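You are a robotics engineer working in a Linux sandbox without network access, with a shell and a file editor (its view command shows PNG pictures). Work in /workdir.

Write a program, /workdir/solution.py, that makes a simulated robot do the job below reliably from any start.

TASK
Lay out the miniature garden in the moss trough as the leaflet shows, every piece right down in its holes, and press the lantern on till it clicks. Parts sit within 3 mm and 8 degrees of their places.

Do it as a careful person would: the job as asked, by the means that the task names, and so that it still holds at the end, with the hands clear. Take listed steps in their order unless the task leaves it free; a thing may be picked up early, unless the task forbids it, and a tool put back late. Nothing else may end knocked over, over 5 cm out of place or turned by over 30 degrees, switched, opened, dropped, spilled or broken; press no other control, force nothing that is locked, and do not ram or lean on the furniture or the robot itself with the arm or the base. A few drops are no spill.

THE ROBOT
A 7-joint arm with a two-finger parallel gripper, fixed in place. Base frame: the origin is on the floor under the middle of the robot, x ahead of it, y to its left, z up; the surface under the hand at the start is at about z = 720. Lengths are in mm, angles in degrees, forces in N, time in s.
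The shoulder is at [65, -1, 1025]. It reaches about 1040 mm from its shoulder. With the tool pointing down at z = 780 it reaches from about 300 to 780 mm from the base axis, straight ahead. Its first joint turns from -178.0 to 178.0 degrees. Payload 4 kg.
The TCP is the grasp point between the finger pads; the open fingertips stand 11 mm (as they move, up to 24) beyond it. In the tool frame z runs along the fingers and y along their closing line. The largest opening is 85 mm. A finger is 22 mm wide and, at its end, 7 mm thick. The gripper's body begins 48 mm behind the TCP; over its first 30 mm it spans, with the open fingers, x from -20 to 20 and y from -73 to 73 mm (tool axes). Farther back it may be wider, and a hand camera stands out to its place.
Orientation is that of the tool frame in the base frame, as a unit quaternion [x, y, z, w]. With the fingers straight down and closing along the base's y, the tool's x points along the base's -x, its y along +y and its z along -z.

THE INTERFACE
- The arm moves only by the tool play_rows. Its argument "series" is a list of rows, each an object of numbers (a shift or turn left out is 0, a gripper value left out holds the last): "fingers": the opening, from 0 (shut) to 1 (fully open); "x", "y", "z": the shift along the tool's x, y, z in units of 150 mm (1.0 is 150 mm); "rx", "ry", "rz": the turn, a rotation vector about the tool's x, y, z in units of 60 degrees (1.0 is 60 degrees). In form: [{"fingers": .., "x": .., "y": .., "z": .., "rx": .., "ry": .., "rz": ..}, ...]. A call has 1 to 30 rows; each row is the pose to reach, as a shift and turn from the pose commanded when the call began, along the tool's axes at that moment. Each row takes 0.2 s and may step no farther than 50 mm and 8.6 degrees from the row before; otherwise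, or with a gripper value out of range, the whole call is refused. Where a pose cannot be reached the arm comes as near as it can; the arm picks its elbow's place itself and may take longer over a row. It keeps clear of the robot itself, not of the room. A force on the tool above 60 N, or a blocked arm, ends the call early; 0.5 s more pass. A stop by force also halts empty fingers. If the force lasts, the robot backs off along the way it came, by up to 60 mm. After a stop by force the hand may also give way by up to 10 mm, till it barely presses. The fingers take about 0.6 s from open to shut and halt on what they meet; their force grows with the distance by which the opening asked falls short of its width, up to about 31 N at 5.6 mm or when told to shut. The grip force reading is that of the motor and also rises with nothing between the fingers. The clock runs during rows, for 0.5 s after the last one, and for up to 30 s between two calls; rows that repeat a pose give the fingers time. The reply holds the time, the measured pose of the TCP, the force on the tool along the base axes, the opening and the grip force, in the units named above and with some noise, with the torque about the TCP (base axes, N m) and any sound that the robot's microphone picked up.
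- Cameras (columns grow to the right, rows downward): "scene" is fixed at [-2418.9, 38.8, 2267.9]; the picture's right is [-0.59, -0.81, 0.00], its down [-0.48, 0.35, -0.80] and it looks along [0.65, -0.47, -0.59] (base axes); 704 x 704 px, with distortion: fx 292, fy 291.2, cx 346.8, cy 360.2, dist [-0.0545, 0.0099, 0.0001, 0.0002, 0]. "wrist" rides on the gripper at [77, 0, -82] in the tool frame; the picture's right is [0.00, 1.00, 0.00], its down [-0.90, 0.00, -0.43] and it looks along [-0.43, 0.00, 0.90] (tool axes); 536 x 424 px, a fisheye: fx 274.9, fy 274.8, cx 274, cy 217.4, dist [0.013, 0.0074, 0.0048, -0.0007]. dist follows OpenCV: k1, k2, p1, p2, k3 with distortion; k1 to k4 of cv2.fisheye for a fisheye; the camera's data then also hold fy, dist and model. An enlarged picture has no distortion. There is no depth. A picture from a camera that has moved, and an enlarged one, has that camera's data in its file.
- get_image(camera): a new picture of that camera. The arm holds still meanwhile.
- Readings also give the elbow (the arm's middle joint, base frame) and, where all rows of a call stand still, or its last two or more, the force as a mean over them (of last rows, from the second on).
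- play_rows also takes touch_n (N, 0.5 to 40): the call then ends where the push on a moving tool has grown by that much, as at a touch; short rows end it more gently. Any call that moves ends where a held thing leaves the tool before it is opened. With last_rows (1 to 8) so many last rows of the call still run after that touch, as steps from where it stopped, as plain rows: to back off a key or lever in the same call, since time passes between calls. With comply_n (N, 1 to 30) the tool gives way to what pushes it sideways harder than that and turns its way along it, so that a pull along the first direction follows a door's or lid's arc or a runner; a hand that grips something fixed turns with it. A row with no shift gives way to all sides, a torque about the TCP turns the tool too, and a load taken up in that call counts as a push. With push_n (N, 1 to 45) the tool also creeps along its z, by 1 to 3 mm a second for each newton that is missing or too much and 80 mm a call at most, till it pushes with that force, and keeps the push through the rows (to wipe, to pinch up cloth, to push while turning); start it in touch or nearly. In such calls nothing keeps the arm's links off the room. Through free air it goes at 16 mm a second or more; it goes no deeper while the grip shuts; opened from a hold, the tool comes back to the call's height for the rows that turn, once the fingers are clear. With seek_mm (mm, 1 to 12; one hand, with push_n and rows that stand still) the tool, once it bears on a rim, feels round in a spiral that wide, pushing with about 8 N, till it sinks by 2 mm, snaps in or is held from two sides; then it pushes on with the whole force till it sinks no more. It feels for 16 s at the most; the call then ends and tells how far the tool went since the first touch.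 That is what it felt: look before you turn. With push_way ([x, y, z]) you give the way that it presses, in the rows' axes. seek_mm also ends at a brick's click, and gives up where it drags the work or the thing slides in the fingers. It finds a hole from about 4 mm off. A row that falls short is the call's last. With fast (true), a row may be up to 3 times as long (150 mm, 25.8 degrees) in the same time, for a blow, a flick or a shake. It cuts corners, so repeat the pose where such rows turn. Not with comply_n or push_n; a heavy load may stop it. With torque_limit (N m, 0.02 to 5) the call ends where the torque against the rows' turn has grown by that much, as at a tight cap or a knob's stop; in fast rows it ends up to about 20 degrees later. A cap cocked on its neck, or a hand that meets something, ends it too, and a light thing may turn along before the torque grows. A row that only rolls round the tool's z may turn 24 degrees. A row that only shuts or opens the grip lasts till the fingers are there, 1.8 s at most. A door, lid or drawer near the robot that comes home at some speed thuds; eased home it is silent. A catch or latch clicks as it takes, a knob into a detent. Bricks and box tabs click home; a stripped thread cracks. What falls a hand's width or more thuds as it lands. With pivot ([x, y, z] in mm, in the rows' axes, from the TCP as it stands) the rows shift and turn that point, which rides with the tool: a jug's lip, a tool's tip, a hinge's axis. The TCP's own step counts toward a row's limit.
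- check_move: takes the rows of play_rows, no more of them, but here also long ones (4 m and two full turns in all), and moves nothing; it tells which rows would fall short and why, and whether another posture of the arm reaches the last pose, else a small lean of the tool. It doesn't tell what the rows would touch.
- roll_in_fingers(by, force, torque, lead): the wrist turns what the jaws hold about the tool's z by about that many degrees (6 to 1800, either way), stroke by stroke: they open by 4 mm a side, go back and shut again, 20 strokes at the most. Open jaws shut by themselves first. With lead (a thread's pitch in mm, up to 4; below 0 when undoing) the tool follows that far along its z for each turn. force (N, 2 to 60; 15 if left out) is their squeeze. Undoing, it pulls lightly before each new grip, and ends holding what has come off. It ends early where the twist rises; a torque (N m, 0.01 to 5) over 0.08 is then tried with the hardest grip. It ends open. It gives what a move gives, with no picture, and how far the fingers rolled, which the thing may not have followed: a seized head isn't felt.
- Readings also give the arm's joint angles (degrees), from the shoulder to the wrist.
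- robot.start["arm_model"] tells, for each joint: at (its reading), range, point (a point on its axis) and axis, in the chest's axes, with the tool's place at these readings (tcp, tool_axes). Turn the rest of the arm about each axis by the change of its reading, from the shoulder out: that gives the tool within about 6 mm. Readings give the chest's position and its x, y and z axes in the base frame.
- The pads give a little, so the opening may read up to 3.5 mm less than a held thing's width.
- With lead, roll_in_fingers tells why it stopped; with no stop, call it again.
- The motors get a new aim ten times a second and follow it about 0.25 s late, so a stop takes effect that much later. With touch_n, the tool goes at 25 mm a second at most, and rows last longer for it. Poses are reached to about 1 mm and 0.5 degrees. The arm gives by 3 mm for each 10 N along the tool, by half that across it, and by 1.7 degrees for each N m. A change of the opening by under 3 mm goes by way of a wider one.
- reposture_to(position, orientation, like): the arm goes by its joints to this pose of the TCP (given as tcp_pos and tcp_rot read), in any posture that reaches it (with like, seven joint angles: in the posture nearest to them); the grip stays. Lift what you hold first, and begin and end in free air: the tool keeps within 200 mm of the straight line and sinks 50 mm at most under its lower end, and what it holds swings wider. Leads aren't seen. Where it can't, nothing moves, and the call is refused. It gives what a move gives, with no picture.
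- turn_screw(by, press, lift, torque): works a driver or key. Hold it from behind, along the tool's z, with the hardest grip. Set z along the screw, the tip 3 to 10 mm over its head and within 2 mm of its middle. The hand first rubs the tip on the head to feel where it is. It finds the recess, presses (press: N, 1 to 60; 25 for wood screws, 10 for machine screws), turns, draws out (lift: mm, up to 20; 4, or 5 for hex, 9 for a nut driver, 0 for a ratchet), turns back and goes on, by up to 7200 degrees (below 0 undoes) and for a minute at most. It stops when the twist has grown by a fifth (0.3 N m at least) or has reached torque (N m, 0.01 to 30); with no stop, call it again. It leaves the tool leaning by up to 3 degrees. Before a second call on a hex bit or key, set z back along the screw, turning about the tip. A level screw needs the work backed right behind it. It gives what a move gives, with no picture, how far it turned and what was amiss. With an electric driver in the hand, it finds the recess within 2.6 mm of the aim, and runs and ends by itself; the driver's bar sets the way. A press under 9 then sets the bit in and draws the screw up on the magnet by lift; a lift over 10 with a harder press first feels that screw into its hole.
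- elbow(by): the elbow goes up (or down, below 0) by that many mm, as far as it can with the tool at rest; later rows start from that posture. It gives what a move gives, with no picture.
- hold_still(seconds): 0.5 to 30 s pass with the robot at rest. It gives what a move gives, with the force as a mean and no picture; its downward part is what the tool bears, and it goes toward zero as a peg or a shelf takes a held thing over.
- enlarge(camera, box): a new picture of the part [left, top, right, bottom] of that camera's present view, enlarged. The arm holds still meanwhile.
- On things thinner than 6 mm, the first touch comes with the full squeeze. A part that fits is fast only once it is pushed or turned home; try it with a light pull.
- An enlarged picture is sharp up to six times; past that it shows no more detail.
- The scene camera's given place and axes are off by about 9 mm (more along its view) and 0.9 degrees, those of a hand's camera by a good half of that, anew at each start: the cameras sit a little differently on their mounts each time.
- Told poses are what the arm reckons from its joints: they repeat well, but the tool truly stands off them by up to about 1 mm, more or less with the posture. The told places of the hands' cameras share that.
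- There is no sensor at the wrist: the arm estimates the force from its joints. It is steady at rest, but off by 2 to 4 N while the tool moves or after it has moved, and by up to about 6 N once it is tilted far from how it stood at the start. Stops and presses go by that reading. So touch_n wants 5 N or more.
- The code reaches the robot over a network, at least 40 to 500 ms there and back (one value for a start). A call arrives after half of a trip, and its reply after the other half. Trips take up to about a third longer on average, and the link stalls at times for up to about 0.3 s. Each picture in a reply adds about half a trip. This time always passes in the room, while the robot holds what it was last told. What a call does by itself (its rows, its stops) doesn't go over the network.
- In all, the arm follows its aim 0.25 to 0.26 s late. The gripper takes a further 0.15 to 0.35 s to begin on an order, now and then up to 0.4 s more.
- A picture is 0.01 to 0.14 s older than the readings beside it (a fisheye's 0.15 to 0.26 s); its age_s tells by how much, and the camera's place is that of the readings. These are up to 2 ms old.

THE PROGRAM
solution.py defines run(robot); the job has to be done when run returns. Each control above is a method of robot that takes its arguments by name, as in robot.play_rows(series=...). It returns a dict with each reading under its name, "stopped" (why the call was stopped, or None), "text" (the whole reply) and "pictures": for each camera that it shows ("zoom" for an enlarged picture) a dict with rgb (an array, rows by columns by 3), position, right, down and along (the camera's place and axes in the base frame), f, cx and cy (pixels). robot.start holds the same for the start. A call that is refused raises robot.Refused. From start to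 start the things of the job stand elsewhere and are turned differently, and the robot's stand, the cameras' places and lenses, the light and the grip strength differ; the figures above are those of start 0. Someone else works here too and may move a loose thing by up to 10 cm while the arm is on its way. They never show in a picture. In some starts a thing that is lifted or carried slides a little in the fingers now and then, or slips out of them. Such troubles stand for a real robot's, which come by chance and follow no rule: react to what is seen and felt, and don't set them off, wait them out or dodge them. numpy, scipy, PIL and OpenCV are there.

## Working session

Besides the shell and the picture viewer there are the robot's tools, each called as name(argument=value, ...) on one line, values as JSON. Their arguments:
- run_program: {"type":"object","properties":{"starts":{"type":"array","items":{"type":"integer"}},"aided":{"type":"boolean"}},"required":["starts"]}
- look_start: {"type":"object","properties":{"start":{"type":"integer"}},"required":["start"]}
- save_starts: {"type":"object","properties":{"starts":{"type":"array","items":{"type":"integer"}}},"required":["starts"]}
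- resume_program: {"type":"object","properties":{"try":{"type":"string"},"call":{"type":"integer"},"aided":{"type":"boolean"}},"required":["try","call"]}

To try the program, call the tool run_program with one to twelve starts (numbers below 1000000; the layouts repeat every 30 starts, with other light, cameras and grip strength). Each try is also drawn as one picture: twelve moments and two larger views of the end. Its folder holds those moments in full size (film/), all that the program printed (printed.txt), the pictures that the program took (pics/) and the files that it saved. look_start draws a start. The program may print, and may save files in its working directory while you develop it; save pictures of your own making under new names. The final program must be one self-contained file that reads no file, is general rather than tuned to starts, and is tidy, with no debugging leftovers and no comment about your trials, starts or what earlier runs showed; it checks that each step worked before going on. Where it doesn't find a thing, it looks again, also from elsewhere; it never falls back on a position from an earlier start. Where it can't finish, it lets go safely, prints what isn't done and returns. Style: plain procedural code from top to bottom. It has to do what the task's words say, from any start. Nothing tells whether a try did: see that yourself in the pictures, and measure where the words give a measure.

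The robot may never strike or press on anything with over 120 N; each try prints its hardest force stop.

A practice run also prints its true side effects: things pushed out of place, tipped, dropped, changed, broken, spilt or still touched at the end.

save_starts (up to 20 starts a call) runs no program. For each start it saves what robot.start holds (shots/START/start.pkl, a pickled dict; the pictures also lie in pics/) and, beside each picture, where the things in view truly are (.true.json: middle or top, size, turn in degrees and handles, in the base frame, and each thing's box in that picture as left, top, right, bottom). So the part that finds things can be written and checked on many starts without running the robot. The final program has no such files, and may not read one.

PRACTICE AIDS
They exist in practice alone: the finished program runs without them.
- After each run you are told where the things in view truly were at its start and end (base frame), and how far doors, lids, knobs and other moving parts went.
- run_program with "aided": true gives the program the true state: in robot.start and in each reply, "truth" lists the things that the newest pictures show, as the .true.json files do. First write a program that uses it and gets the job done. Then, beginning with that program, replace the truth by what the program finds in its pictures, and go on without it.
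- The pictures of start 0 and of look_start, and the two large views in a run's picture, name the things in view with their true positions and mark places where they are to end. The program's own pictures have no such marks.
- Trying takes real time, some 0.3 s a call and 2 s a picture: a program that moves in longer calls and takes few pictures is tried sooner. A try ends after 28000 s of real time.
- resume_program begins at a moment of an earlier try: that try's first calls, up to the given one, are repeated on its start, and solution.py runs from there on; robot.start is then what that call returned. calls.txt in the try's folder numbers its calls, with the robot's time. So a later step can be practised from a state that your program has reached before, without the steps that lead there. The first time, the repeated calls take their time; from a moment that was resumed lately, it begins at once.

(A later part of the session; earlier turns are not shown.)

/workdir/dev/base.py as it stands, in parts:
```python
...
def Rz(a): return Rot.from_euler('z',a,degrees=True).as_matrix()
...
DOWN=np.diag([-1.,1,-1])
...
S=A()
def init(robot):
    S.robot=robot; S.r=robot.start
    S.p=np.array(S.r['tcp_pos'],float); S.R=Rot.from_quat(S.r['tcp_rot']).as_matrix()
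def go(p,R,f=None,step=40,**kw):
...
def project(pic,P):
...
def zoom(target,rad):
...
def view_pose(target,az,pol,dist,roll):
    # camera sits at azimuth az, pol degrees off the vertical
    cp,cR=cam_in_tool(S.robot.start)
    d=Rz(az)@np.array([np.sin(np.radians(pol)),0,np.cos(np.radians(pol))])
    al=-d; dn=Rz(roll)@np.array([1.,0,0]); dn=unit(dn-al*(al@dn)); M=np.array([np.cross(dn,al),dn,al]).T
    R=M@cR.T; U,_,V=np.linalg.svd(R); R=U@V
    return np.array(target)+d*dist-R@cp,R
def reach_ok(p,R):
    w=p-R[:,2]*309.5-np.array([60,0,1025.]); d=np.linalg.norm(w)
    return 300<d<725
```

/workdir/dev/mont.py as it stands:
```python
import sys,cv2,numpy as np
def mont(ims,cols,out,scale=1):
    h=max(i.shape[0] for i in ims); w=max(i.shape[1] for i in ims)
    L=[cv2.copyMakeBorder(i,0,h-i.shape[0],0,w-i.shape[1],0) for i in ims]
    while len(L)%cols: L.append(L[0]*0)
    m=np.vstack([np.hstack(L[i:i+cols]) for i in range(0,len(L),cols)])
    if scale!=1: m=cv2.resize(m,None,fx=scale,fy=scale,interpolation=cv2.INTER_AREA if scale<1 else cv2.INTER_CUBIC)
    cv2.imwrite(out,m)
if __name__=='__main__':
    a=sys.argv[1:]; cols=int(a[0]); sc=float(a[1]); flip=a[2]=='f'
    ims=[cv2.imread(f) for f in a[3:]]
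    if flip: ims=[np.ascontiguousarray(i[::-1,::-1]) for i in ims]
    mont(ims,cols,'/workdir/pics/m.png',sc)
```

View /workdir/pics/m.png

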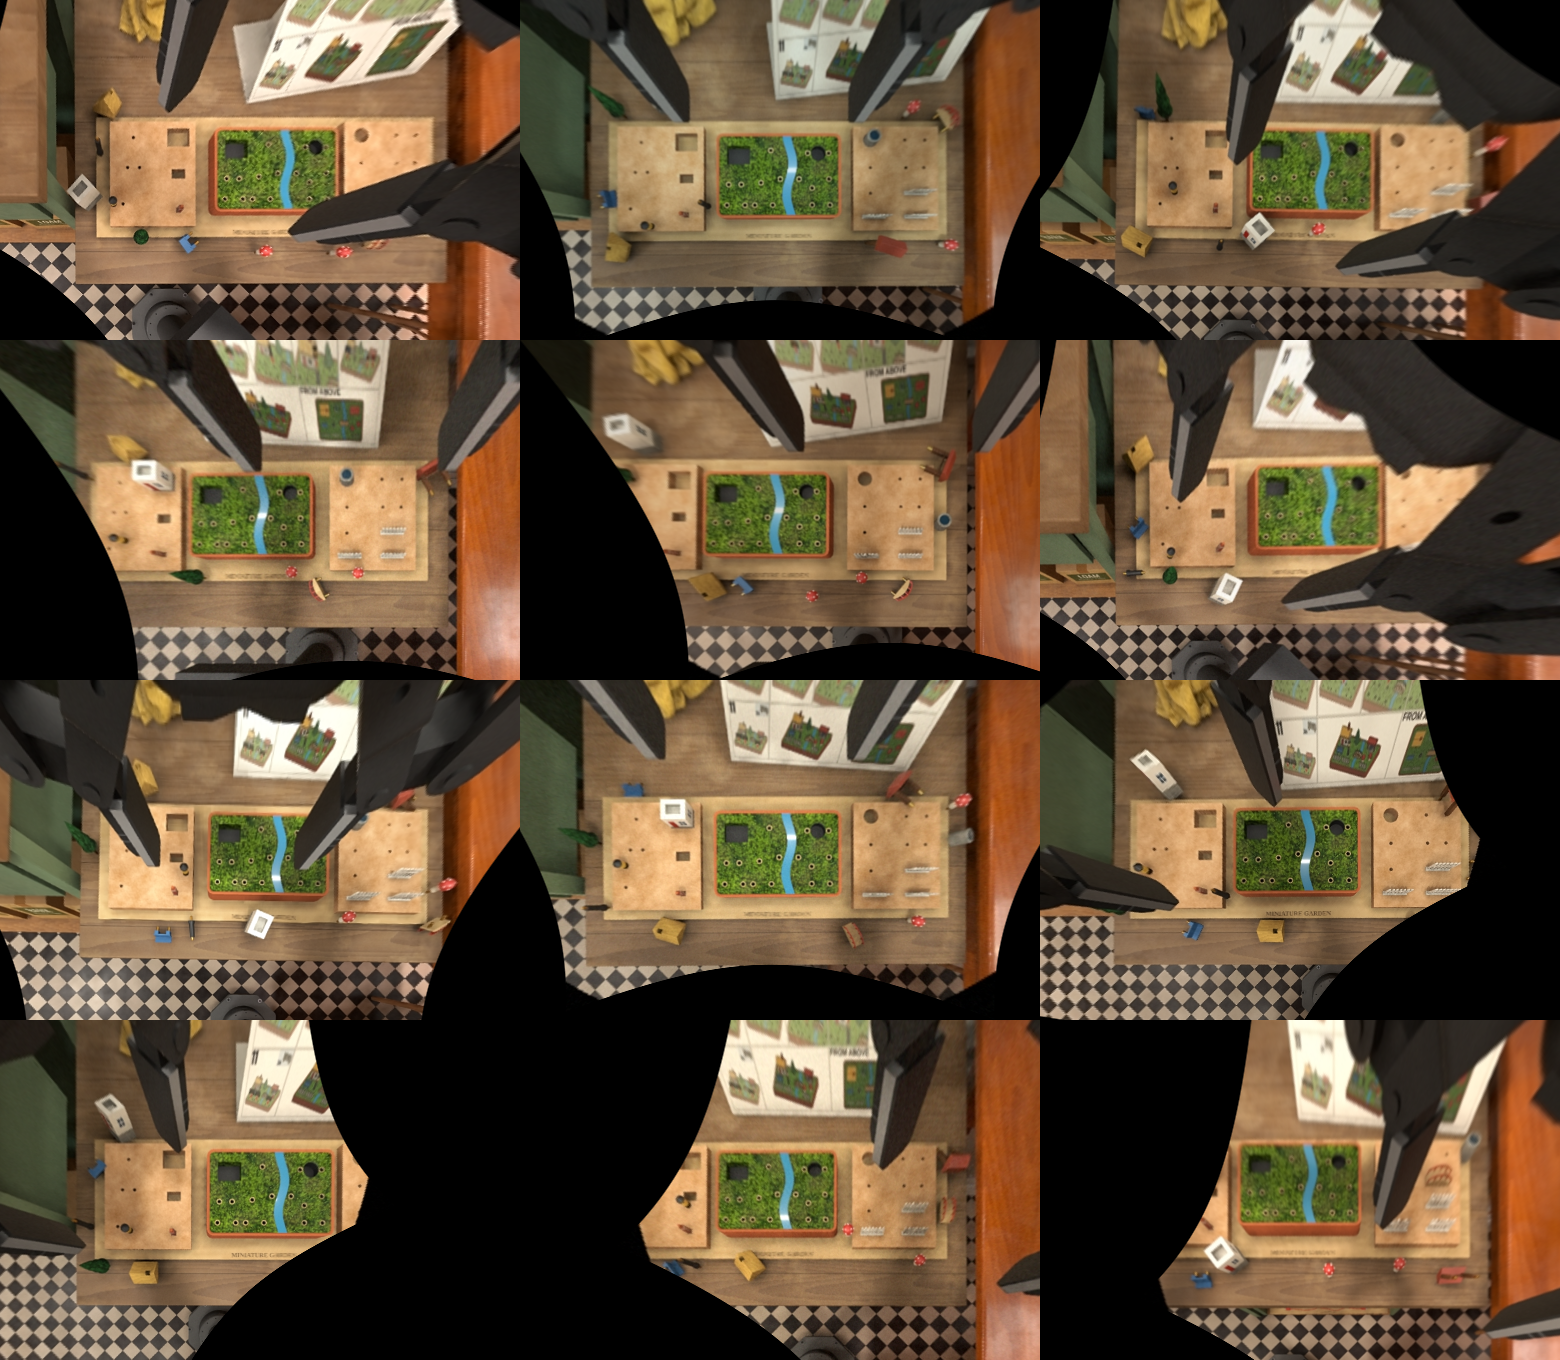

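```bash
cd /workdir; cat > solution.py <<'E'
import sys; sys.path.insert(0,'/workdir/dev')
from base import *
def run(robot):
    init(robot)
    T=[t for t in robot.start['truth'] if 'yaw' in t and t['size'][0]<100]
    ch=[t for t in T if t['name']=='brick chimney'][0]
    c=np.r_[ch['centre'][:2],0]-Rz(ch['yaw'])@[-215,-85,0]; K=Rz(ch['yaw'])
    out=[]; fence=0
    T.sort(key=lambda t:np.arctan2(t['centre'][1],t['centre'][0]))
    for t in T:
        p=np.array(t['centre']); k=K.T@(p-c)
        if np.hypot(*p[:2])>690 or k[0]<-380: continue
        if t['name']=='picket fence':
            fence+=1
            if fence>1: continue
        a=np.degrees(np.arctan2(p[1],p[0]-60))
        go(np.r_[S.p[:2],950],S.R); go(np.r_[p[:2],950],Rz(a)@DOWN)
        for az,pol,roll in((180,3,0),(180,55,0),(100,50,-70),(260,50,70)):
            if k[0]<-250 and az==100: pol=28
            P,R=view_pose(p,a+az,pol,220,a+roll)
            if not reach_ok(P,R): print('skip',t['name'],az,pol); continue
            go(P,R)
            z=zoom(p,max(t['size'])*0.62+8); z['name']=t['name']; z['t']=t; out.append(z)
    go(np.r_[S.p[:2],950],S.R)
    for x in(-290,0,290):
      for az,pol in((180,3),(180,30),(90,20),(270,20)):
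        tg=c+K@[x,0,750]; a=ch['yaw']+90
        P,R=view_pose(tg,a+az,pol,290,a)
        if not reach_ok(P,R): continue
        go(P,R); z=zoom(tg,165); z['name']='kit%d'%x; out.append(z)
    pickle.dump(out,open('out.pkl','wb'))
E
```

```text
(no output)
```

run_program(starts=[3,4,8,18], aided=true)

```text
start 3: the program ran to its end; ended at 168 s after 95 calls; force stops 0; side effects: none; picture: runs/005_start3/film.png
truly, at the start (base frame, mm): model cottage middle [612.0, 240.0, 757.0], turned -90.0 degrees; stone well middle [617.0, -190.0, 746.0], turned -90.0 degrees; well canopy middle [620.0, -392.0, 747.0], turned 120.0 degrees; arched bridge middle [361.0, -124.0, 738.0], turned -154.0 degrees; model fir tree middle [388.0, 153.0, 773.0], turned -45.0 degrees; garden seat middle [476.0, 429.0, 738.0], turned -53.0 degrees; model lamp post middle [628.0, 429.0, 760.0], turned -167.0 degrees; picket fence middle [492.0, -295.0, 752.0], turned -90.0 degrees; picket fence middle [437.0, -295.0, 752.0], turned -90.0 degrees; picket fence middle [437.0, -197.0, 752.0], turned -90.0 degrees; spotted toadstool middle [396.0, -216.0, 752.0], turned -38.0 degrees; spotted toadstool middle [398.0, -68.0, 752.0], turned -101.0 degrees; thatched roof middle [693.0, 333.0, 740.0], turned 52.0 degrees; brick chimney middle [442.0, 240.0, 751.0], turned -90.0 degrees; post lantern middle [475.0, 331.0, 758.0], turned 65.0 degrees; moss trough middle [527.0, 25.0, 746.0], turned -90.0 degrees
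truly, at the end (base frame, mm): model cottage middle [612.0, 240.0, 757.0], turned -90.0 degrees; stone well middle [617.0, -190.0, 746.0], turned -90.0 degrees; well canopy middle [620.0, -392.0, 747.0], turned 120.0 degrees; arched bridge middle [361.0, -124.0, 738.0], turned -154.0 degrees; model fir tree middle [388.0, 153.0, 773.0], turned -45.0 degrees; garden seat middle [476.0, 429.0, 738.0], turned -53.0 degrees; picket fence middle [492.0, -295.0, 752.0], turned -90.0 degrees; picket fence middle [437.0, -295.0, 752.0], turned -90.0 degrees; picket fence middle [437.0, -197.0, 752.0], turned -90.0 degrees; spotted toadstool middle [396.0, -216.0, 752.0], turned -38.0 degrees; spotted toadstool middle [398.0, -68.0, 752.0], turned -101.0 degrees; thatched roof middle [693.0, 333.0, 740.0], turned 52.0 degrees; moss trough middle [527.0, 25.0, 746.0], turned -90.0 degrees; miniature garden board middle [527.0, 25.0, 732.0], turned -90.0 degrees; miniature garden leaflet middle [812.0, -59.0, 853.0], turned -93.0 degrees
skip picket fence 180 55
STOP None [ 470.  -266.7  855.7] [ 476.56137542 -241.40838792  849.43792527]
skip spotted toadstool 180 55
STOP None [ 425.2 -175.9  854.2] [ 430.43426904 -158.97856169  849.43792527]
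skip arched bridge 180 55
STOP None [384.8 -71.8 838.3] [384.63433382 -61.72174075 835.43792527]
skip stone well 180 3
skip spotted toadstool 180 55
skip model cottage 180 3
skip model fir tree 180 55
skip brick chimney 180 55

start 4: the program ran to its end; ended at 165 s after 111 calls; force stops 0; side effects: none; picture: runs/005_start4/film.png
truly, at the start (base frame, mm): model cottage middle [612.0, 240.0, 757.0], turned -90.0 degrees; stone well middle [395.0, -20.0, 746.0], turned -161.0 degrees; well canopy middle [333.0, -206.0, 732.0], turned -58.0 degrees; arched bridge middle [476.0, -419.0, 737.0], turned -10.0 degrees; model fir tree middle [398.0, 359.0, 773.0], turned -36.0 degrees; garden seat middle [356.0, 254.0, 728.0], turned -89.0 degrees; model lamp post middle [493.0, 432.0, 760.0], turned -123.0 degrees; picket fence middle [492.0, -295.0, 752.0], turned -90.0 degrees; picket fence middle [437.0, -295.0, 752.0], turned -90.0 degrees; picket fence middle [437.0, -197.0, 752.0], turned -90.0 degrees; spotted toadstool middle [656.0, -343.0, 752.0], turned -63.0 degrees; spotted toadstool middle [387.0, 53.0, 752.0], turned -29.0 degrees; thatched roof middle [527.0, 240.0, 755.0], turned -90.0 degrees; brick chimney middle [442.0, 240.0, 751.0], turned -90.0 degrees; post lantern middle [425.0, 276.0, 758.0], turned 87.0 degrees; moss trough middle [527.0, 25.0, 746.0], turned -90.0 degrees
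truly, at the end (base frame, mm): model cottage middle [612.0, 240.0, 757.0], turned -90.0 degrees; stone well middle [395.0, -20.0, 746.0], turned -161.0 degrees; well canopy middle [333.0, -206.0, 732.0], turned -58.0 degrees; arched bridge middle [476.0, -419.0, 737.0], turned -10.0 degrees; garden seat middle [356.0, 254.0, 728.0], turned -89.0 degrees; picket fence middle [492.0, -295.0, 752.0], turned -90.0 degrees; picket fence middle [437.0, -295.0, 752.0], turned -90.0 degrees; picket fence middle [437.0, -197.0, 752.0], turned -90.0 degrees; spotted toadstool middle [656.0, -343.0, 752.0], turned -63.0 degrees; spotted toadstool middle [387.0, 53.0, 752.0], turned -29.0 degrees; thatched roof middle [527.0, 240.0, 755.0], turned -90.0 degrees; brick chimney middle [442.0, 240.0, 751.0], turned -90.0 degrees; miniature garden leaflet middle [820.0, -153.0, 853.0], turned -88.0 degrees; moss trough middle [527.0, 25.0, 746.0], turned -90.0 degrees; miniature garden board middle [527.0, 25.0, 732.0], turned -90.0 degrees
skip arched bridge 180 3
skip picket fence 180 55
skip well canopy 180 55
skip stone well 180 55
skip spotted toadstool 180 55
skip model cottage 180 3
skip brick chimney 180 55
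skip post lantern 180 55
skip garden seat 180 55
skip model fir tree 180 55

start 8: the program ran to its end; ended at 120 s after 81 calls; force stops 0; side effects: none; picture: runs/005_start8/film.png
truly, at the start (base frame, mm): model cottage middle [515.0, 614.0, 751.0], turned 163.0 degrees; stone well middle [413.0, -114.0, 736.0], turned -37.0 degrees; well canopy middle [735.0, -198.0, 755.0], turned -100.0 degrees; arched bridge middle [419.0, -179.0, 738.0], turned 101.0 degrees; model fir tree middle [609.0, 588.0, 763.0], turned -71.0 degrees; garden seat middle [759.0, 457.0, 728.0], turned -126.0 degrees; model lamp post middle [409.0, 510.0, 750.0], turned -90.0 degrees; picket fence middle [542.0, -145.0, 752.0], turned -90.0 degrees; picket fence middle [487.0, -145.0, 752.0], turned -90.0 degrees; picket fence middle [487.0, -47.0, 752.0], turned -90.0 degrees; spotted toadstool middle [438.0, -38.0, 752.0], turned -128.0 degrees; spotted toadstool middle [519.0, -216.0, 752.0], turned -118.0 degrees; thatched roof middle [413.0, 386.0, 740.0], turned -156.0 degrees; brick chimney middle [492.0, 390.0, 751.0], turned -90.0 degrees; post lantern middle [505.0, 509.0, 758.0], turned -108.0 degrees; moss trough middle [577.0, 175.0, 746.0], turned -90.0 degrees
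truly, at the end (base frame, mm): model cottage middle [515.0, 614.0, 751.0], turned 163.0 degrees; stone well middle [413.0, -114.0, 736.0], turned -37.0 degrees; well canopy middle [735.0, -198.0, 755.0], turned -100.0 degrees; arched bridge middle [419.0, -179.0, 738.0], turned 101.0 degrees; picket fence middle [542.0, -145.0, 752.0], turned -90.0 degrees; picket fence middle [487.0, -145.0, 752.0], turned -90.0 degrees; picket fence middle [487.0, -47.0, 752.0], turned -90.0 degrees; spotted toadstool middle [438.0, -38.0, 752.0], turned -128.0 degrees; spotted toadstool middle [519.0, -216.0, 752.0], turned -118.0 degrees; thatched roof middle [413.0, 386.0, 740.0], turned -156.0 degrees; moss trough middle [577.0, 175.0, 746.0], turned -90.0 degrees; miniature garden board middle [577.0, 175.0, 732.0], turned -90.0 degrees; miniature garden leaflet middle [881.0, 107.0, 853.0], turned -90.0 degrees
skip arched bridge 180 55
STOP None [ 444.7 -135.2  839.2] [ 446.18113506 -118.25609067  834.86410863]
skip spotted toadstool 180 55
STOP None [ 542.6 -185.6  856.5] [ 544.79596517 -154.6550344   848.86410863]
skip picket fence 180 55
STOP None [ 507.1 -104.4  854.8] [505.74728683 -81.14723295 848.86410863]
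skip stone well 180 55
STOP None [431.4 -64.6 836.8] [430.78822838 -49.87344111 832.86410863]
skip spotted toadstool 180 55
STOP None [446.2  14.6 852.4] [441.88475827  28.43451872 848.86410863]
skip brick chimney 180 3
skip model lamp post 180 3

start 18: the program ran to its end; ended at 133 s after 85 calls; force stops 0; side effects: none; picture: runs/005_start18/film.png
truly, at the start (base frame, mm): model cottage middle [496.0, 96.0, 754.0], turned -21.0 degrees; stone well middle [747.0, -140.0, 746.0], turned -90.0 degrees; well canopy middle [819.0, -273.0, 737.0], turned 167.0 degrees; arched bridge middle [505.0, -337.0, 741.0], turned -63.0 degrees; model fir tree middle [681.0, 497.0, 763.0], turned -147.0 degrees; garden seat middle [477.0, 324.0, 728.0], turned 89.0 degrees; model lamp post middle [493.0, 252.0, 730.0], turned 95.0 degrees; picket fence middle [622.0, -245.0, 752.0], turned -90.0 degrees; picket fence middle [567.0, -245.0, 752.0], turned -90.0 degrees; picket fence middle [567.0, -147.0, 752.0], turned -90.0 degrees; spotted toadstool middle [592.0, -332.0, 752.0], turned -118.0 degrees; spotted toadstool middle [515.0, -109.0, 752.0], turned 49.0 degrees; thatched roof middle [850.0, 375.0, 739.0], turned 22.0 degrees; brick chimney middle [572.0, 290.0, 751.0], turned -90.0 degrees; post lantern middle [621.0, 267.0, 758.0], turned 173.0 degrees; moss trough middle [657.0, 75.0, 746.0], turned -90.0 degrees
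truly, at the end (base frame, mm): model cottage middle [496.0, 96.0, 754.0], turned -21.0 degrees; stone well middle [747.0, -140.0, 746.0], turned -90.0 degrees; well canopy middle [819.0, -273.0, 737.0], turned 167.0 degrees; arched bridge middle [505.0, -337.0, 741.0], turned -63.0 degrees; model lamp post middle [493.0, 252.0, 730.0], turned 95.0 degrees; picket fence middle [622.0, -245.0, 752.0], turned -90.0 degrees; picket fence middle [567.0, -245.0, 752.0], turned -90.0 degrees; picket fence middle [567.0, -147.0, 752.0], turned -90.0 degrees; spotted toadstool middle [592.0, -332.0, 752.0], turned -118.0 degrees; spotted toadstool middle [515.0, -109.0, 752.0], turned 49.0 degrees; thatched roof middle [850.0, 375.0, 739.0], turned 22.0 degrees; brick chimney middle [572.0, 290.0, 751.0], turned -90.0 degrees; post lantern middle [621.0, 267.0, 758.0], turned 173.0 degrees; moss trough middle [657.0, 75.0, 746.0], turned -90.0 degrees; miniature garden board middle [657.0, 75.0, 732.0], turned -90.0 degrees; miniature garden leaflet middle [974.0, -58.0, 853.0], turned -91.0 degrees
truly, parts that move: kitchen scale tare button slides from 0 (shut) to 2 (open) mm: -0 at the start, -0 to -0 on the way, -0 at the end
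STOP None [ 480.2 -365.4  836.8] [ 464.24529028 -387.94828228  838.81047931]
skip spotted toadstool 180 3
STOP None [ 575.  -356.5  849.3] [ 556.00221858 -386.41354211  849.81047931]
STOP None [ 574.4 -357.1  920.4] [ 575.  -356.5  950. ]
STOP None [ 548.9 -277.1  849.2] [ 537.06430149 -302.9700594   849.81047931]
skip spotted toadstool 180 55
STOP None [ 503.1 -151.5  849.7] [ 498.12232152 -172.02235953  849.81047931]
skip model cottage 180 55
STOP None [504.   51.1 851.2] [508.33393899  31.93325527 851.81047931]
skip post lantern 180 3
STOP None [632.2 238.8 855.5] [647.46510016 207.36551077 855.81047931]
STOP None [632.3 238.1 928.3] [632.2 238.8 950. ]
skip brick chimney 180 3
STOP None [587.8 259.  848.4] [602.63699451 232.39749659 848.81047931]
skip model lamp post 180 55
STOP None [510.9 215.  826.8] [524.30979517 194.76041092 827.81047931]
STOP None [499.8 293.  826.3] [515.64876066 271.4362565  825.81047931]
```

```bash
cd /workdir; ls -l --time-style=full-iso runs/005_start*/{out.pkl,solution.py} | cut -c24-; cat > dev/t2.py <<'E'
import sys; sys.path.insert(0,'/workdir/dev')
from base import *
from mont import mont
import glob
Z=[]
for f in sorted(glob.glob('/workdir/runs/00[5-9]_*/out.pkl')):
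    for i,z in enumerate(pickle.load(open(f,'rb'))): z['id']=f.split('/')[-2].replace('start','')+':%d'%i; Z.append(z)
def show(L,cols=5,scale=0.6):
    ims=[]
    for z in L:
        im=np.ascontiguousarray(z['rgb'][::-1,::-1,::-1]); cv2.putText(im,z['id'],(5,25),0,0.9,(0,255,255),2); ims.append(im)
    mont(ims,cols,'/workdir/pics/m.png',scale)
if __name__=='__main__':
    show([z for z in Z if any(a in z['name'] for a in sys.argv[1:])],6,0.55)
E
python3 dev/t2.py bridge canopy seat
```

```text
t 28538454 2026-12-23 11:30:28.607644264 +0000 runs/005_start18/out.pkl
t     1411 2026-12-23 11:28:18.310326236 +0000 runs/005_start18/solution.py
t 32862251 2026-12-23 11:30:56.979645460 +0000 runs/005_start3/out.pkl
t     1411 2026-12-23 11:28:18.162281750 +0000 runs/005_start3/solution.py
t 38051162 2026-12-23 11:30:50.503645187 +0000 runs/005_start4/out.pkl
t     1411 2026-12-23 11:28:09.975530554 +0000 runs/005_start4/solution.py
t 27673470 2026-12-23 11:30:17.055643776 +0000 runs/005_start8/out.pkl
t     1411 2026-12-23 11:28:16.965041644 +0000 runs/005_start8/solution.py
```

View /workdir/pics/m.png

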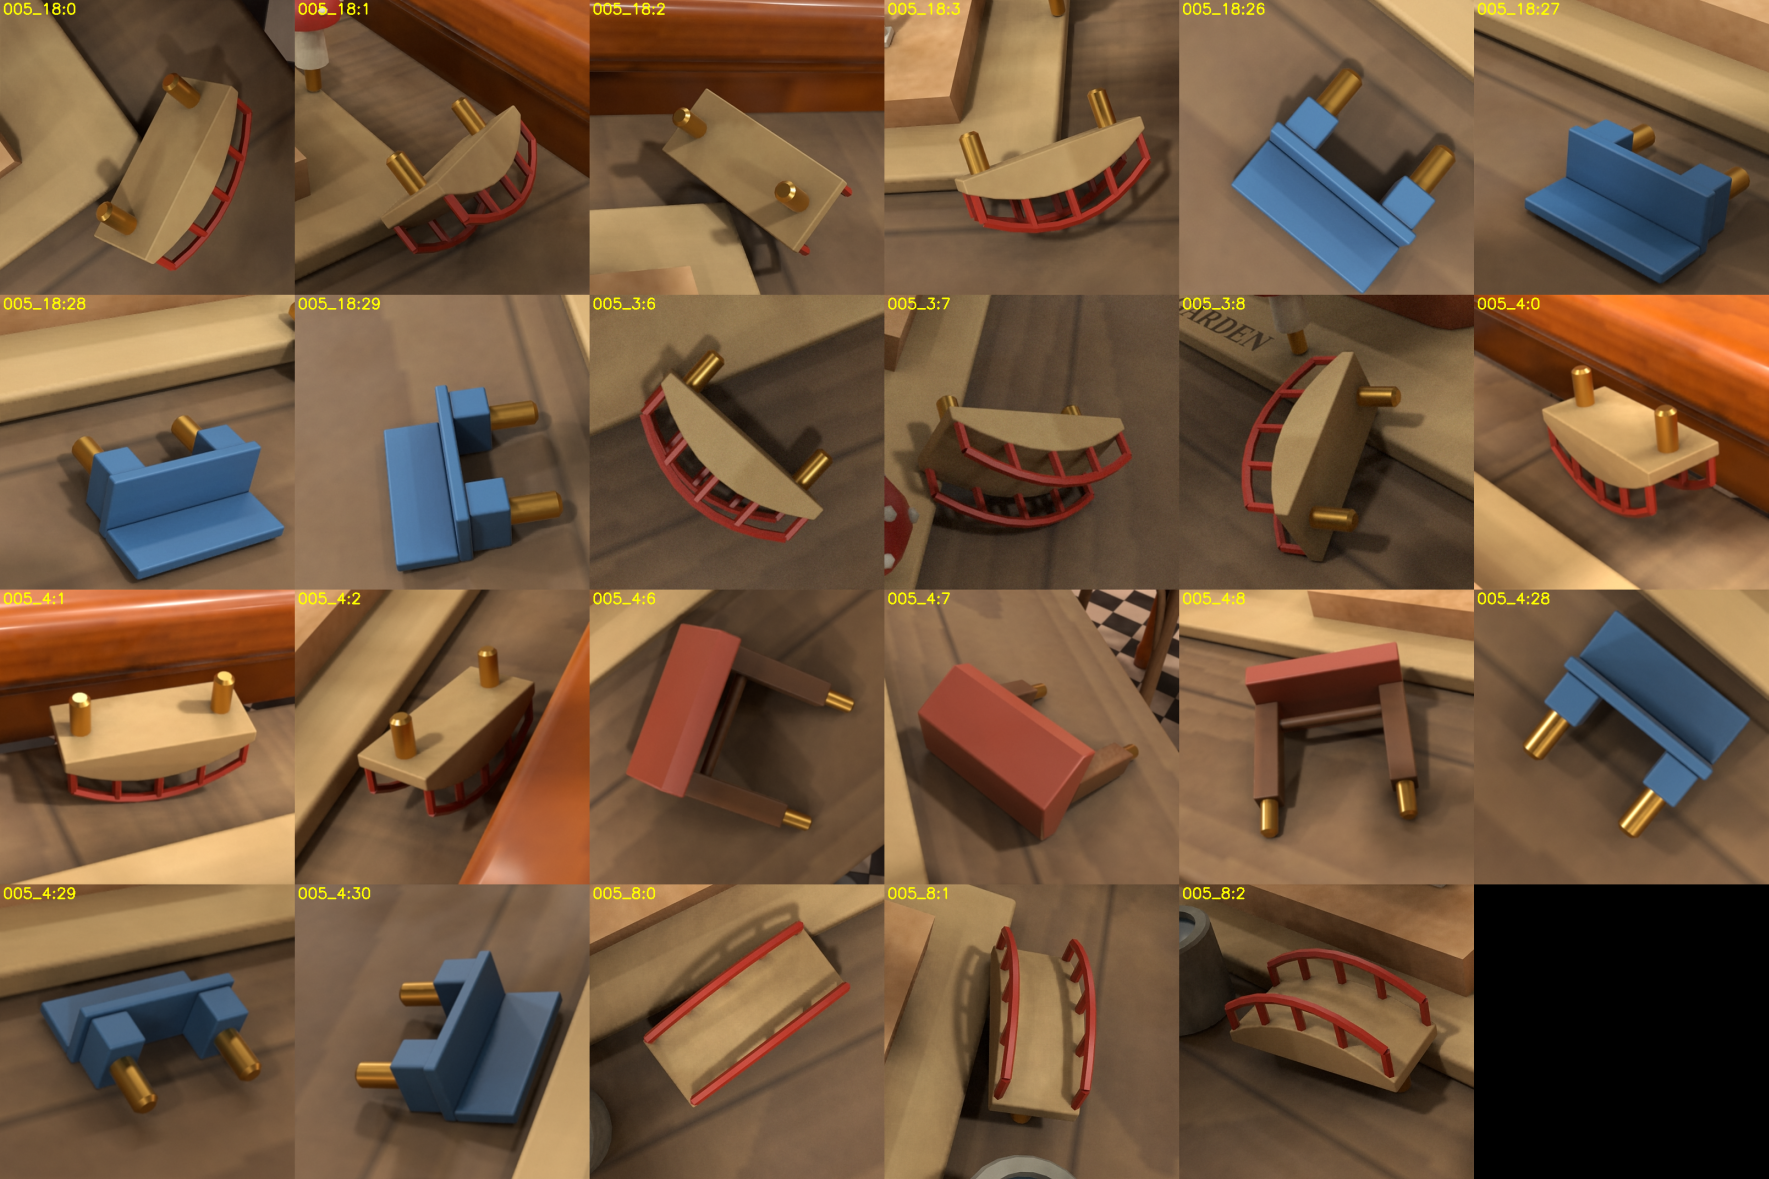

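```bash
cd /workdir; cat > dev/t3.py <<'E'
from t2 import *
import collections
for n in sorted({z['name'] for z in Z}): print(n,[z['id'][4:] for z in Z if z['name']==n])
def sel(n,s): return [z for z in Z if n in z['name'] and z['id'].startswith('005_%d:'%s)]
show(sel('cottage',18)+sel('cottage',4)+sel('roof',8)+sel('roof',4)[1:3]+sel('chimney',4)+sel('lantern',4)+sel('lamp',18)+sel('fir',3)+sel('toadstool',8)[:3]+sel('fence',8),6,0.55)
E
python3 dev/t3.py
```

```text
arched bridge ['18:0', '18:1', '18:2', '18:3', '3:6', '3:7', '3:8', '4:0', '4:1', '4:2', '8:0', '8:1', '8:2']
brick chimney ['18:20', '18:21', '18:22', '3:21', '3:22', '3:23', '4:22', '4:23', '4:24', '8:15', '8:16', '8:17']
garden seat ['18:26', '18:27', '18:28', '18:29', '4:28', '4:29', '4:30']
kit-290 ['18:30', '3:28', '3:29', '3:30', '4:34', '4:35', '4:36', '8:25']
kit0 ['18:31', '3:31', '3:32', '3:33', '3:34', '4:37', '4:38', '4:39', '4:40', '8:26', '8:27', '8:28']
kit290 ['18:32', '3:35', '3:36', '3:37', '4:41', '4:42', '4:43', '8:29', '8:30', '8:31']
model cottage ['18:14', '18:15', '18:16', '3:15', '3:16', '3:17', '4:15', '4:16', '4:17']
model fir tree ['3:18', '3:19', '3:20', '4:31', '4:32', '4:33']
model lamp post ['18:23', '18:24', '18:25', '8:22', '8:23', '8:24']
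picket fence ['18:7', '18:8', '18:9', '18:10', '3:0', '3:1', '3:2', '4:3', '4:4', '4:5', '8:6', '8:7', '8:8']
post lantern ['18:17', '18:18', '18:19', '3:24', '3:25', '3:26', '3:27', '4:25', '4:26', '4:27']
spotted toadstool ['18:4', '18:5', '18:6', '18:11', '18:12', '18:13', '3:3', '3:4', '3:5', '3:12', '3:13', '3:14', '4:12', '4:13', '4:14', '8:3', '8:4', '8:5', '8:12', '8:13', '8:14']
stone well ['3:9', '3:10', '3:11', '4:9', '4:10', '4:11', '8:9', '8:10', '8:11']
thatched roof ['4:18', '4:19', '4:20', '4:21', '8:18', '8:19', '8:20', '8:21']
well canopy ['4:6', '4:7', '4:8']
```

View /workdir/pics/m.png

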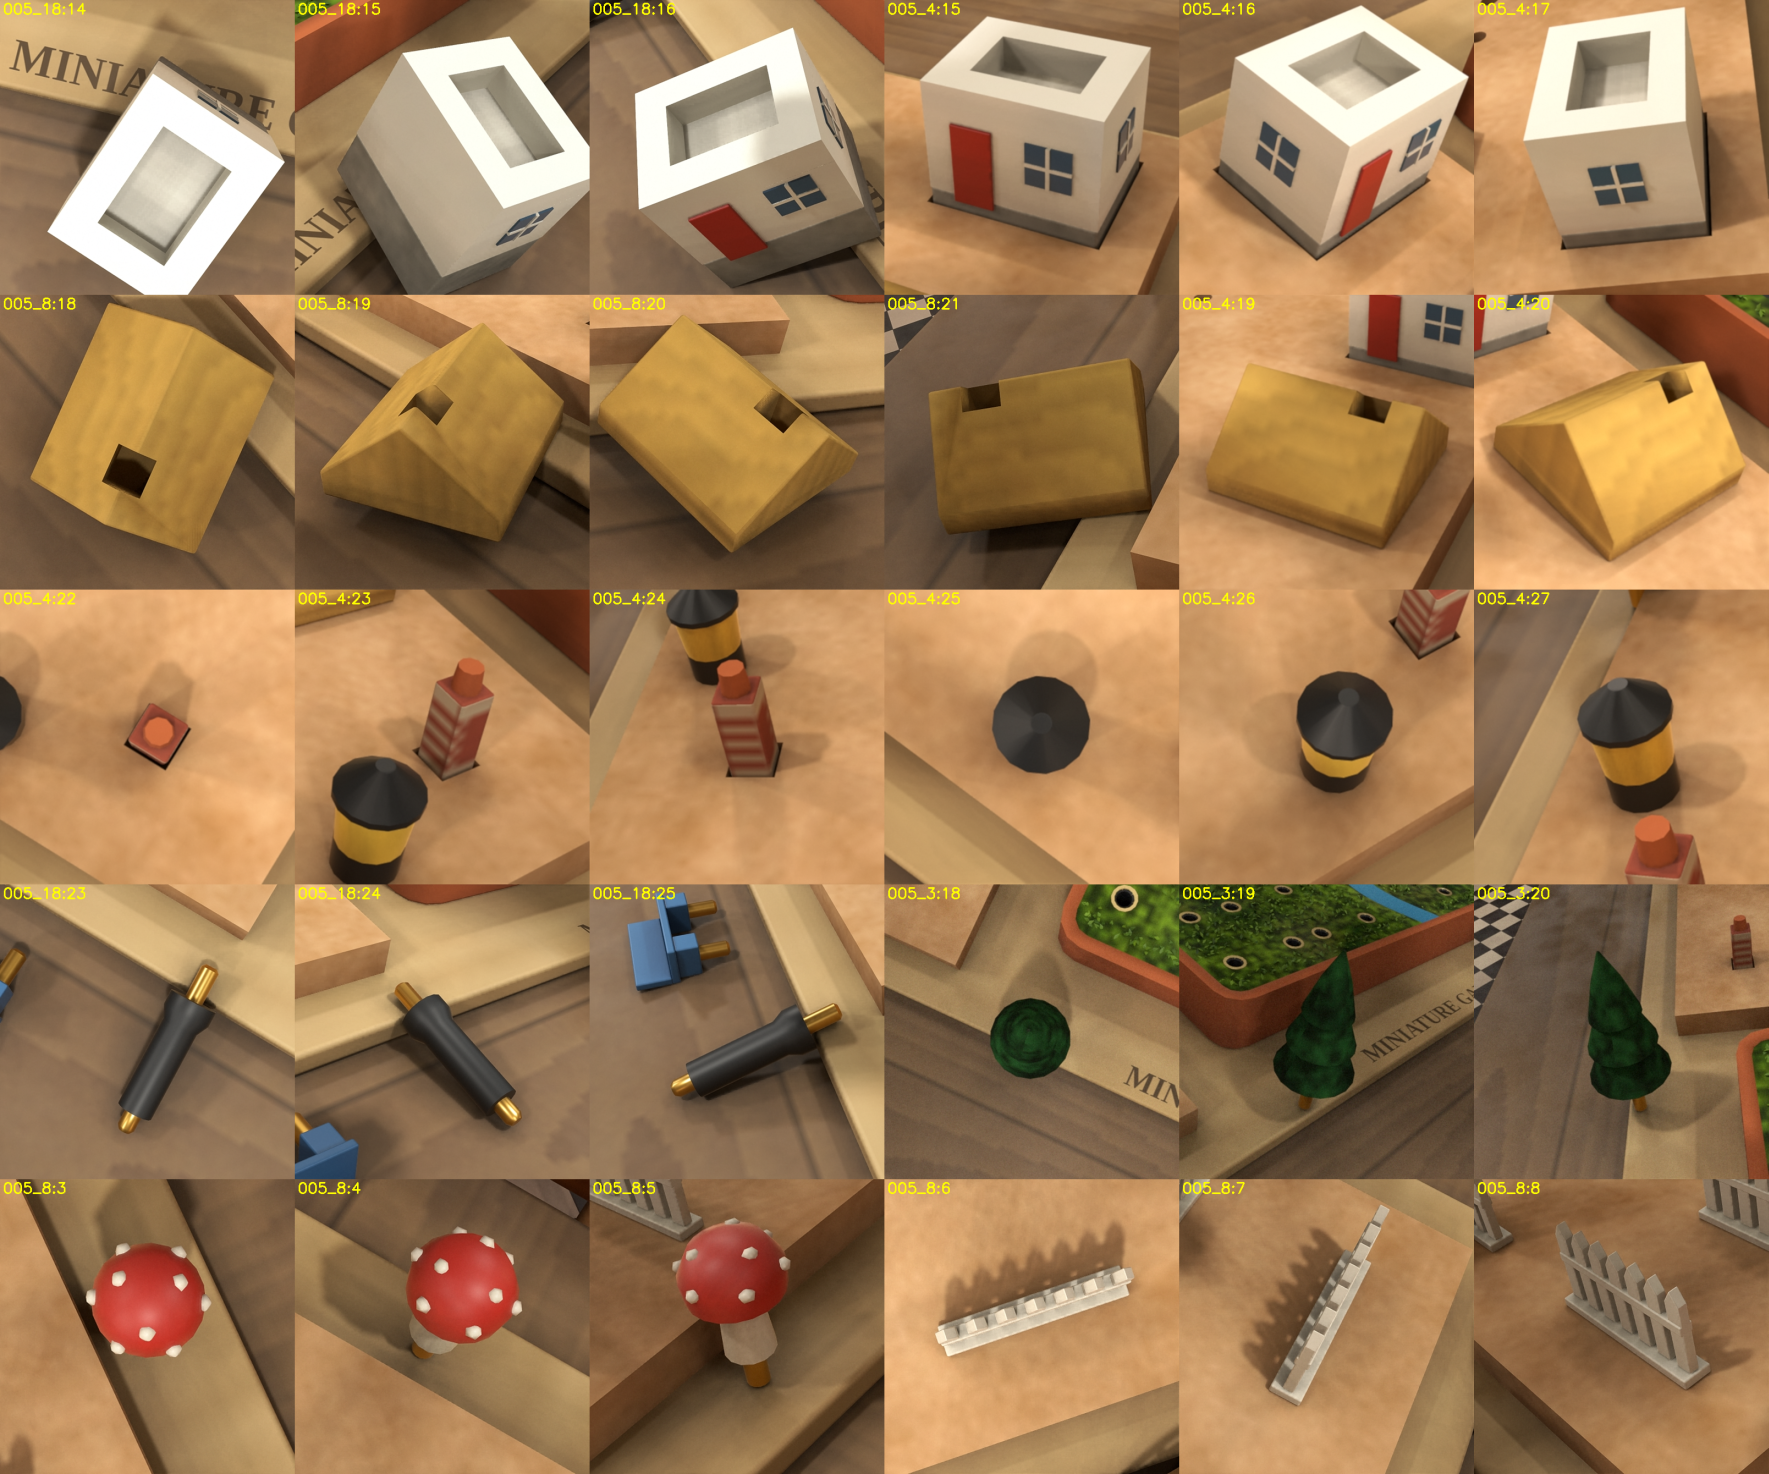

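```bash
cd /workdir/dev; cat > t4.py <<'E'
from t2 import *
from scipy.optimize import least_squares
from scipy import ndimage as ndi
KIT={3:(527,25),4:(527,25),8:(577,175),18:(657,75)}
K=Rz(-90)
def ortho(z,c,zz,x0,x1,y0,y1,res):
    X,Y=np.meshgrid(np.arange(x0,x1,res),np.arange(y1,y0,-res))
    u=project(z,np.stack([X,Y,X*0+zz],-1)@K.T+np.r_[c,0]).astype('f')
    return cv2.remap(z['rgb'],u[...,0],u[...,1],cv2.INTER_CUBIC)
def corr(z,x):
    z=dict(z); M=np.array([z['right'],z['down'],z['along']]).T
    z['position']=z['position']+M@x[:3]; M=M@Rot.from_rotvec(x[3:6],degrees=True).as_matrix()
    z['right'],z['down'],z['along']=M.T
    if len(x)>6: z['f']=z['f']*(1+x[6]/100)
    return z
if __name__=='__main__':
  obs=[];H=None
  for z in sorted(Z,key=lambda z:z['id'][4]!='3'):
    if z['name']!='kit0': continue
    s=int(z['id'][4:].split(':')[0]); c=KIT[s]
    o=ortho(z,c,762,-150,150,-100,100,0.25).astype('f'); g=np.minimum(o[...,0],o[...,2]*1.6)
    yy,xx=np.mgrid[-32:33,-32:33]*0.25; r=np.hypot(xx,yy)
    k=np.exp(-(r-4.8)**2/1.0); k/=k.sum(); k2=(r<3)*1.+np.exp(-(r-7)**2); k-=k2/k2.sum()
    m=cv2.filter2D(g,-1,k); pk=np.argwhere((m==ndi.maximum_filter(m,41))&(m>0.55*m.max()))
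    P=[]
    for i,j in pk:
        di=0.5*(m[i-1,j]-m[i+1,j])/(m[i-1,j]+m[i+1,j]-2*m[i,j]); dj=0.5*(m[i,j-1]-m[i,j+1])/(m[i,j-1]+m[i,j+1]-2*m[i,j])
        P.append([-150+(j+dj)*.25,100-(i+di)*.25,762])
    P=np.array(P)
    if H is None: H=P.copy()
    u=project(z,P@K.T+np.r_[c,0]); d=np.linalg.norm(P[:,None]-H[None],axis=2); ok=d.min(1)<11
    print(z['id'],len(P),ok.sum())
    obs.append((s,z,d.argmin(1)[ok],u[ok]))
  ss=[3,4,8]; obs=[o for o in obs if o[0] in ss]
  for nf in(6,7):
    def res(x):
        h=np.c_[x[1:1+2*len(H)].reshape(-1,2),np.full(len(H),x[0])]; C=x[1+2*len(H):].reshape(-1,nf)
        return np.concatenate([(project(corr(z,C[ss.index(s)]),h[i]@K.T+np.r_[KIT[s],0])-u).ravel() for s,z,i,u in obs])
    r=least_squares(res,np.r_[762,H[:,:2].ravel(),np.zeros(nf*3)],loss='soft_l1',f_scale=.5)
    x=r.x; print(x[0],x[1:1+2*len(H)].reshape(-1,2).round(2).tolist()); print(x[1+2*len(H):].reshape(-1,nf).round(2),r.fun.std())
    k=0
    for s,z,i,u in obs:
        e=r.fun[k:k+2*len(i)].reshape(-1,2);k+=2*len(i); print(z['id'],e.mean(0).round(2),e.std(0).round(2),z['f'])
    if nf==6: pickle.dump(dict(zip(ss,x[1+2*len(H):].reshape(-1,nf))),open('cal.pkl','wb'))
E
python3 t4.py
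```

```text
005_3:31 15 15
005_3:32 16 15
005_3:33 16 15
005_3:34 15 15
005_18:31 16 9
005_4:37 15 15
005_4:38 16 15
005_4:39 16 15
005_4:40 15 15
005_8:26 16 15
005_8:27 16 15
005_8:28 15 15
774.8418086816001 [[-36.99, 112.0], [129.94, 99.91], [90.53, -17.38], [225.82, -17.41], [5.55, -17.52], [-81.32, -33.81], [-227.21, -42.04], [-170.43, -41.95], [149.05, -57.85], [-154.13, -135.04], [-109.58, -134.98], [-28.74, -134.83], [149.01, -134.52], [229.64, -134.41], [-235.07, -135.17]]
[[-3.5000e+00  4.6500e+00 -2.7999e+02  1.0000e-02  5.1000e-01  1.1000e-01]
 [ 4.7900e+00 -2.5500e+00 -2.9818e+02 -6.0000e-02  1.5000e-01  3.7000e-01]
 [ 2.2200e+00 -7.9500e+00 -2.7658e+02  1.2000e-01  1.2000e-01 -1.3000e-01]] 0.8334162691414915
005_3:31 [ 0.05 -0.19] [0.08 0.08] 426.8
005_3:32 [-0.33  0.2 ] [0.35 0.22] 426.8
005_3:33 [ 0.02 -0.13] [0.12 0.13] 426.8
005_3:34 [0.2  0.15] [0.29 0.12] 426.8
005_4:37 [-0.02  0.25] [0.22 0.23] 426.8
005_4:38 [-1.71 -0.22] [0.54 0.18] 426.8
005_4:39 [ 0.75 -1.58] [0.4  0.22] 426.8
005_4:40 [0.26 2.22] [0.49 1.17] 426.8
005_8:26 [0.01 0.36] [0.18 0.12] 426.8
005_8:27 [-0.69 -0.29] [0.24 0.29] 426.8
005_8:28 [ 0.66 -0.09] [0.08 0.14] 426.8
774.3932724843747 [[-35.61, 110.26], [128.47, 97.99], [89.52, -17.13], [222.31, -17.39], [6.01, -17.13], [-79.38, -33.0], [-222.76, -40.89], [-166.95, -40.88], [146.94, -56.98], [-151.01, -132.38], [-107.26, -132.39], [-27.86, -132.36], [146.77, -132.29], [225.89, -132.29], [-230.53, -132.38]]
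[[-4.1800e+00  4.2800e+00 -2.6793e+02 -3.0000e-02  5.2000e-01  2.0000e-01
  -3.9000e-01]
 [ 3.8700e+00 -1.1500e+00 -3.0343e+02  6.0000e-02  1.8000e-01  4.7000e-01
   2.8300e+00]
 [ 2.5800e+00 -9.4700e+00 -2.5126e+02 -7.0000e-02  2.0000e-02 -6.0000e-02
  -3.0200e+00]] 0.8164173825222045
005_3:31 [ 0.03 -0.18] [0.08 0.08] 426.8
005_3:32 [-0.33  0.18] [0.36 0.21] 426.8
005_3:33 [ 0.07 -0.12] [0.15 0.16] 426.8
005_3:34 [0.15 0.14] [0.27 0.09] 426.8
005_4:37 [-0.07  0.2 ] [0.2  0.22] 426.8
005_4:38 [-1.8  -0.17] [0.29 0.21] 426.8
005_4:39 [ 0.43 -1.57] [0.26 0.2 ] 426.8
005_4:40 [0.51 2.13] [0.51 1.23] 426.8
005_8:26 [0.1  0.37] [0.08 0.08] 426.8
005_8:27 [-0.62 -0.39] [0.33 0.42] 426.8
005_8:28 [ 0.42 -0.07] [0.27 0.19] 426.8
```

```bash
cd /workdir/dev; cat > t5.py <<'E'
from t4 import *
H=np.array([(-18,56),(64.5,50),(111.5,50),(3,-8),(45,-8),(112,-8),(74,-28),(-40,-16),(-112,-20),(-84,-20),(-116,-66),(-76,-66),(-54,-66),(-14,-66),(74,-66),(114,-66)],float)
obs=[]
for z in Z:
    if z['name']!='kit0': continue
    s=int(z['id'][4:].split(':')[0]); c=KIT[s]
    o=ortho(z,c,762,-150,150,-100,100,0.25).astype('f'); g=np.minimum(o[...,0],o[...,2]*1.6)
    yy,xx=np.mgrid[-32:33,-32:33]*0.25; r=np.hypot(xx,yy)
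    k=np.exp(-(r-4.8)**2/1.0); k/=k.sum(); k2=(r<3)*1.+np.exp(-(r-7)**2); k-=k2/k2.sum()
    m=cv2.filter2D(g,-1,k); pk=np.argwhere((m==ndi.maximum_filter(m,41))&(m>0.55*m.max()))
    P=[]
    for i,j in pk:
        di=0.5*(m[i-1,j]-m[i+1,j])/(m[i-1,j]+m[i+1,j]-2*m[i,j]); dj=0.5*(m[i,j-1]-m[i,j+1])/(m[i,j-1]+m[i,j+1]-2*m[i,j])
        P.append([-150+(j+dj)*.25,100-(i+di)*.25,762])
    P=np.array(P); u=project(z,P@K.T+np.r_[c,0]); off=P[:,:2].mean(0)-H.mean(0) if len(P)==16 else 0
    d=np.linalg.norm(P[:,None,:2]-off-H[None],axis=2); ok=d.min(1)<11
    obs.append((s,z,d.argmin(1)[ok],u[ok]))
ss=[3,4,8,18];nf=6
def res(x):
    h=np.c_[H,np.full(len(H),x[0])]; C=x[1:].reshape(-1,nf)
    return np.concatenate([(project(corr(z,C[ss.index(s)]),h[i]@K.T+np.r_[KIT[s],0])-u).ravel() for s,z,i,u in obs])
r=least_squares(res,np.r_[762,np.zeros(nf*4)]); print(r.x[0],r.x[1:].reshape(-1,6).round(2),r.fun.std())
cal=dict(zip(ss,r.x[1:].reshape(-1,nf))); pickle.dump(cal,open('cal.pkl','wb'))
for s,z,i,u in obs:
    h=np.c_[H,np.full(len(H),762)]
    q=least_squares(lambda x:(project(corr(z,x),h[i]@K.T+np.r_[KIT[s],0])-u).ravel(),np.zeros(6)); print(z['id'],q.x.round(2),q.fun.std().round(3))
ims=[]
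for id,zz,x0 in(('005_4:34',744,-440),('005_4:37',762,-150),('005_4:41',744,150)):
    z=[z for z in Z if z['id']==id][0]
    o=np.ascontiguousarray(ortho(corr(z,cal[4]),KIT[4],zz,x0,x0+300,-170,170,0.5)[...,::-1])
    for x in range(x0,x0+300,10):
        cv2.line(o,((x-x0)*2,0),((x-x0)*2,680 if x%50==0 else 8),(255,255,0),1)
        if x%50==0: cv2.putText(o,str(x),((x-x0)*2+2,22),0,.45,(255,255,255))
    for y in range(-170,170,10):
        cv2.line(o,(0,(170-y)*2),(600 if y%50==0 else 8,(170-y)*2),(255,255,0),1)
        if y%50==0: cv2.putText(o,str(y),(10,(170-y)*2-2),0,.45,(255,255,255))
    ims.append(o)
mont(ims,3,'/workdir/pics/m.png')
E
python3 t5.py
```

```text
762.4427521891225 [[-2.08  3.51  8.4   0.05  0.39  0.14]
 [ 2.1   2.95 -1.28  0.65  0.12  0.35]
 [ 0.07 -3.    9.76  0.1   0.15 -0.07]
 [ 6.15  6.03 -4.5  -0.41  0.41 -0.95]] 0.852573275030707
005_18:31 [ 6.15  5.8  -4.12 -0.41  0.41 -0.95] 0.036
005_3:31 [-1.44  3.58  8.94  0.05  0.28  0.13] 0.029
005_3:32 [-1.82  2.8   8.43 -0.09  0.35  0.14] 0.049
005_3:33 [-1.85  3.07  9.11  0.07  0.38  0.17] 0.053
005_3:34 [-2.44  3.57  9.04  0.01  0.4   0.15] 0.045
005_4:37 [ 2.29  2.1  -0.51  0.54  0.17  0.55] 0.026
005_4:38 [ 3.01  2.59 -1.35  0.6  -0.28  0.32] 0.043
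005_4:39 [ 1.84  1.23 -1.33  0.48  0.29  0.39] 0.041
005_4:40 [ 3.79  2.54 -0.52  0.34 -0.16  0.05] 0.035
005_8:26 [ 2.54 -1.79  9.78  0.29 -0.3  -0.15] 0.025
005_8:27 [ 1.25 -1.62 11.1   0.56 -0.26 -0.13] 0.041
005_8:28 [ 2.07 -2.11  9.18  0.24 -0.12 -0.05] 0.031
```

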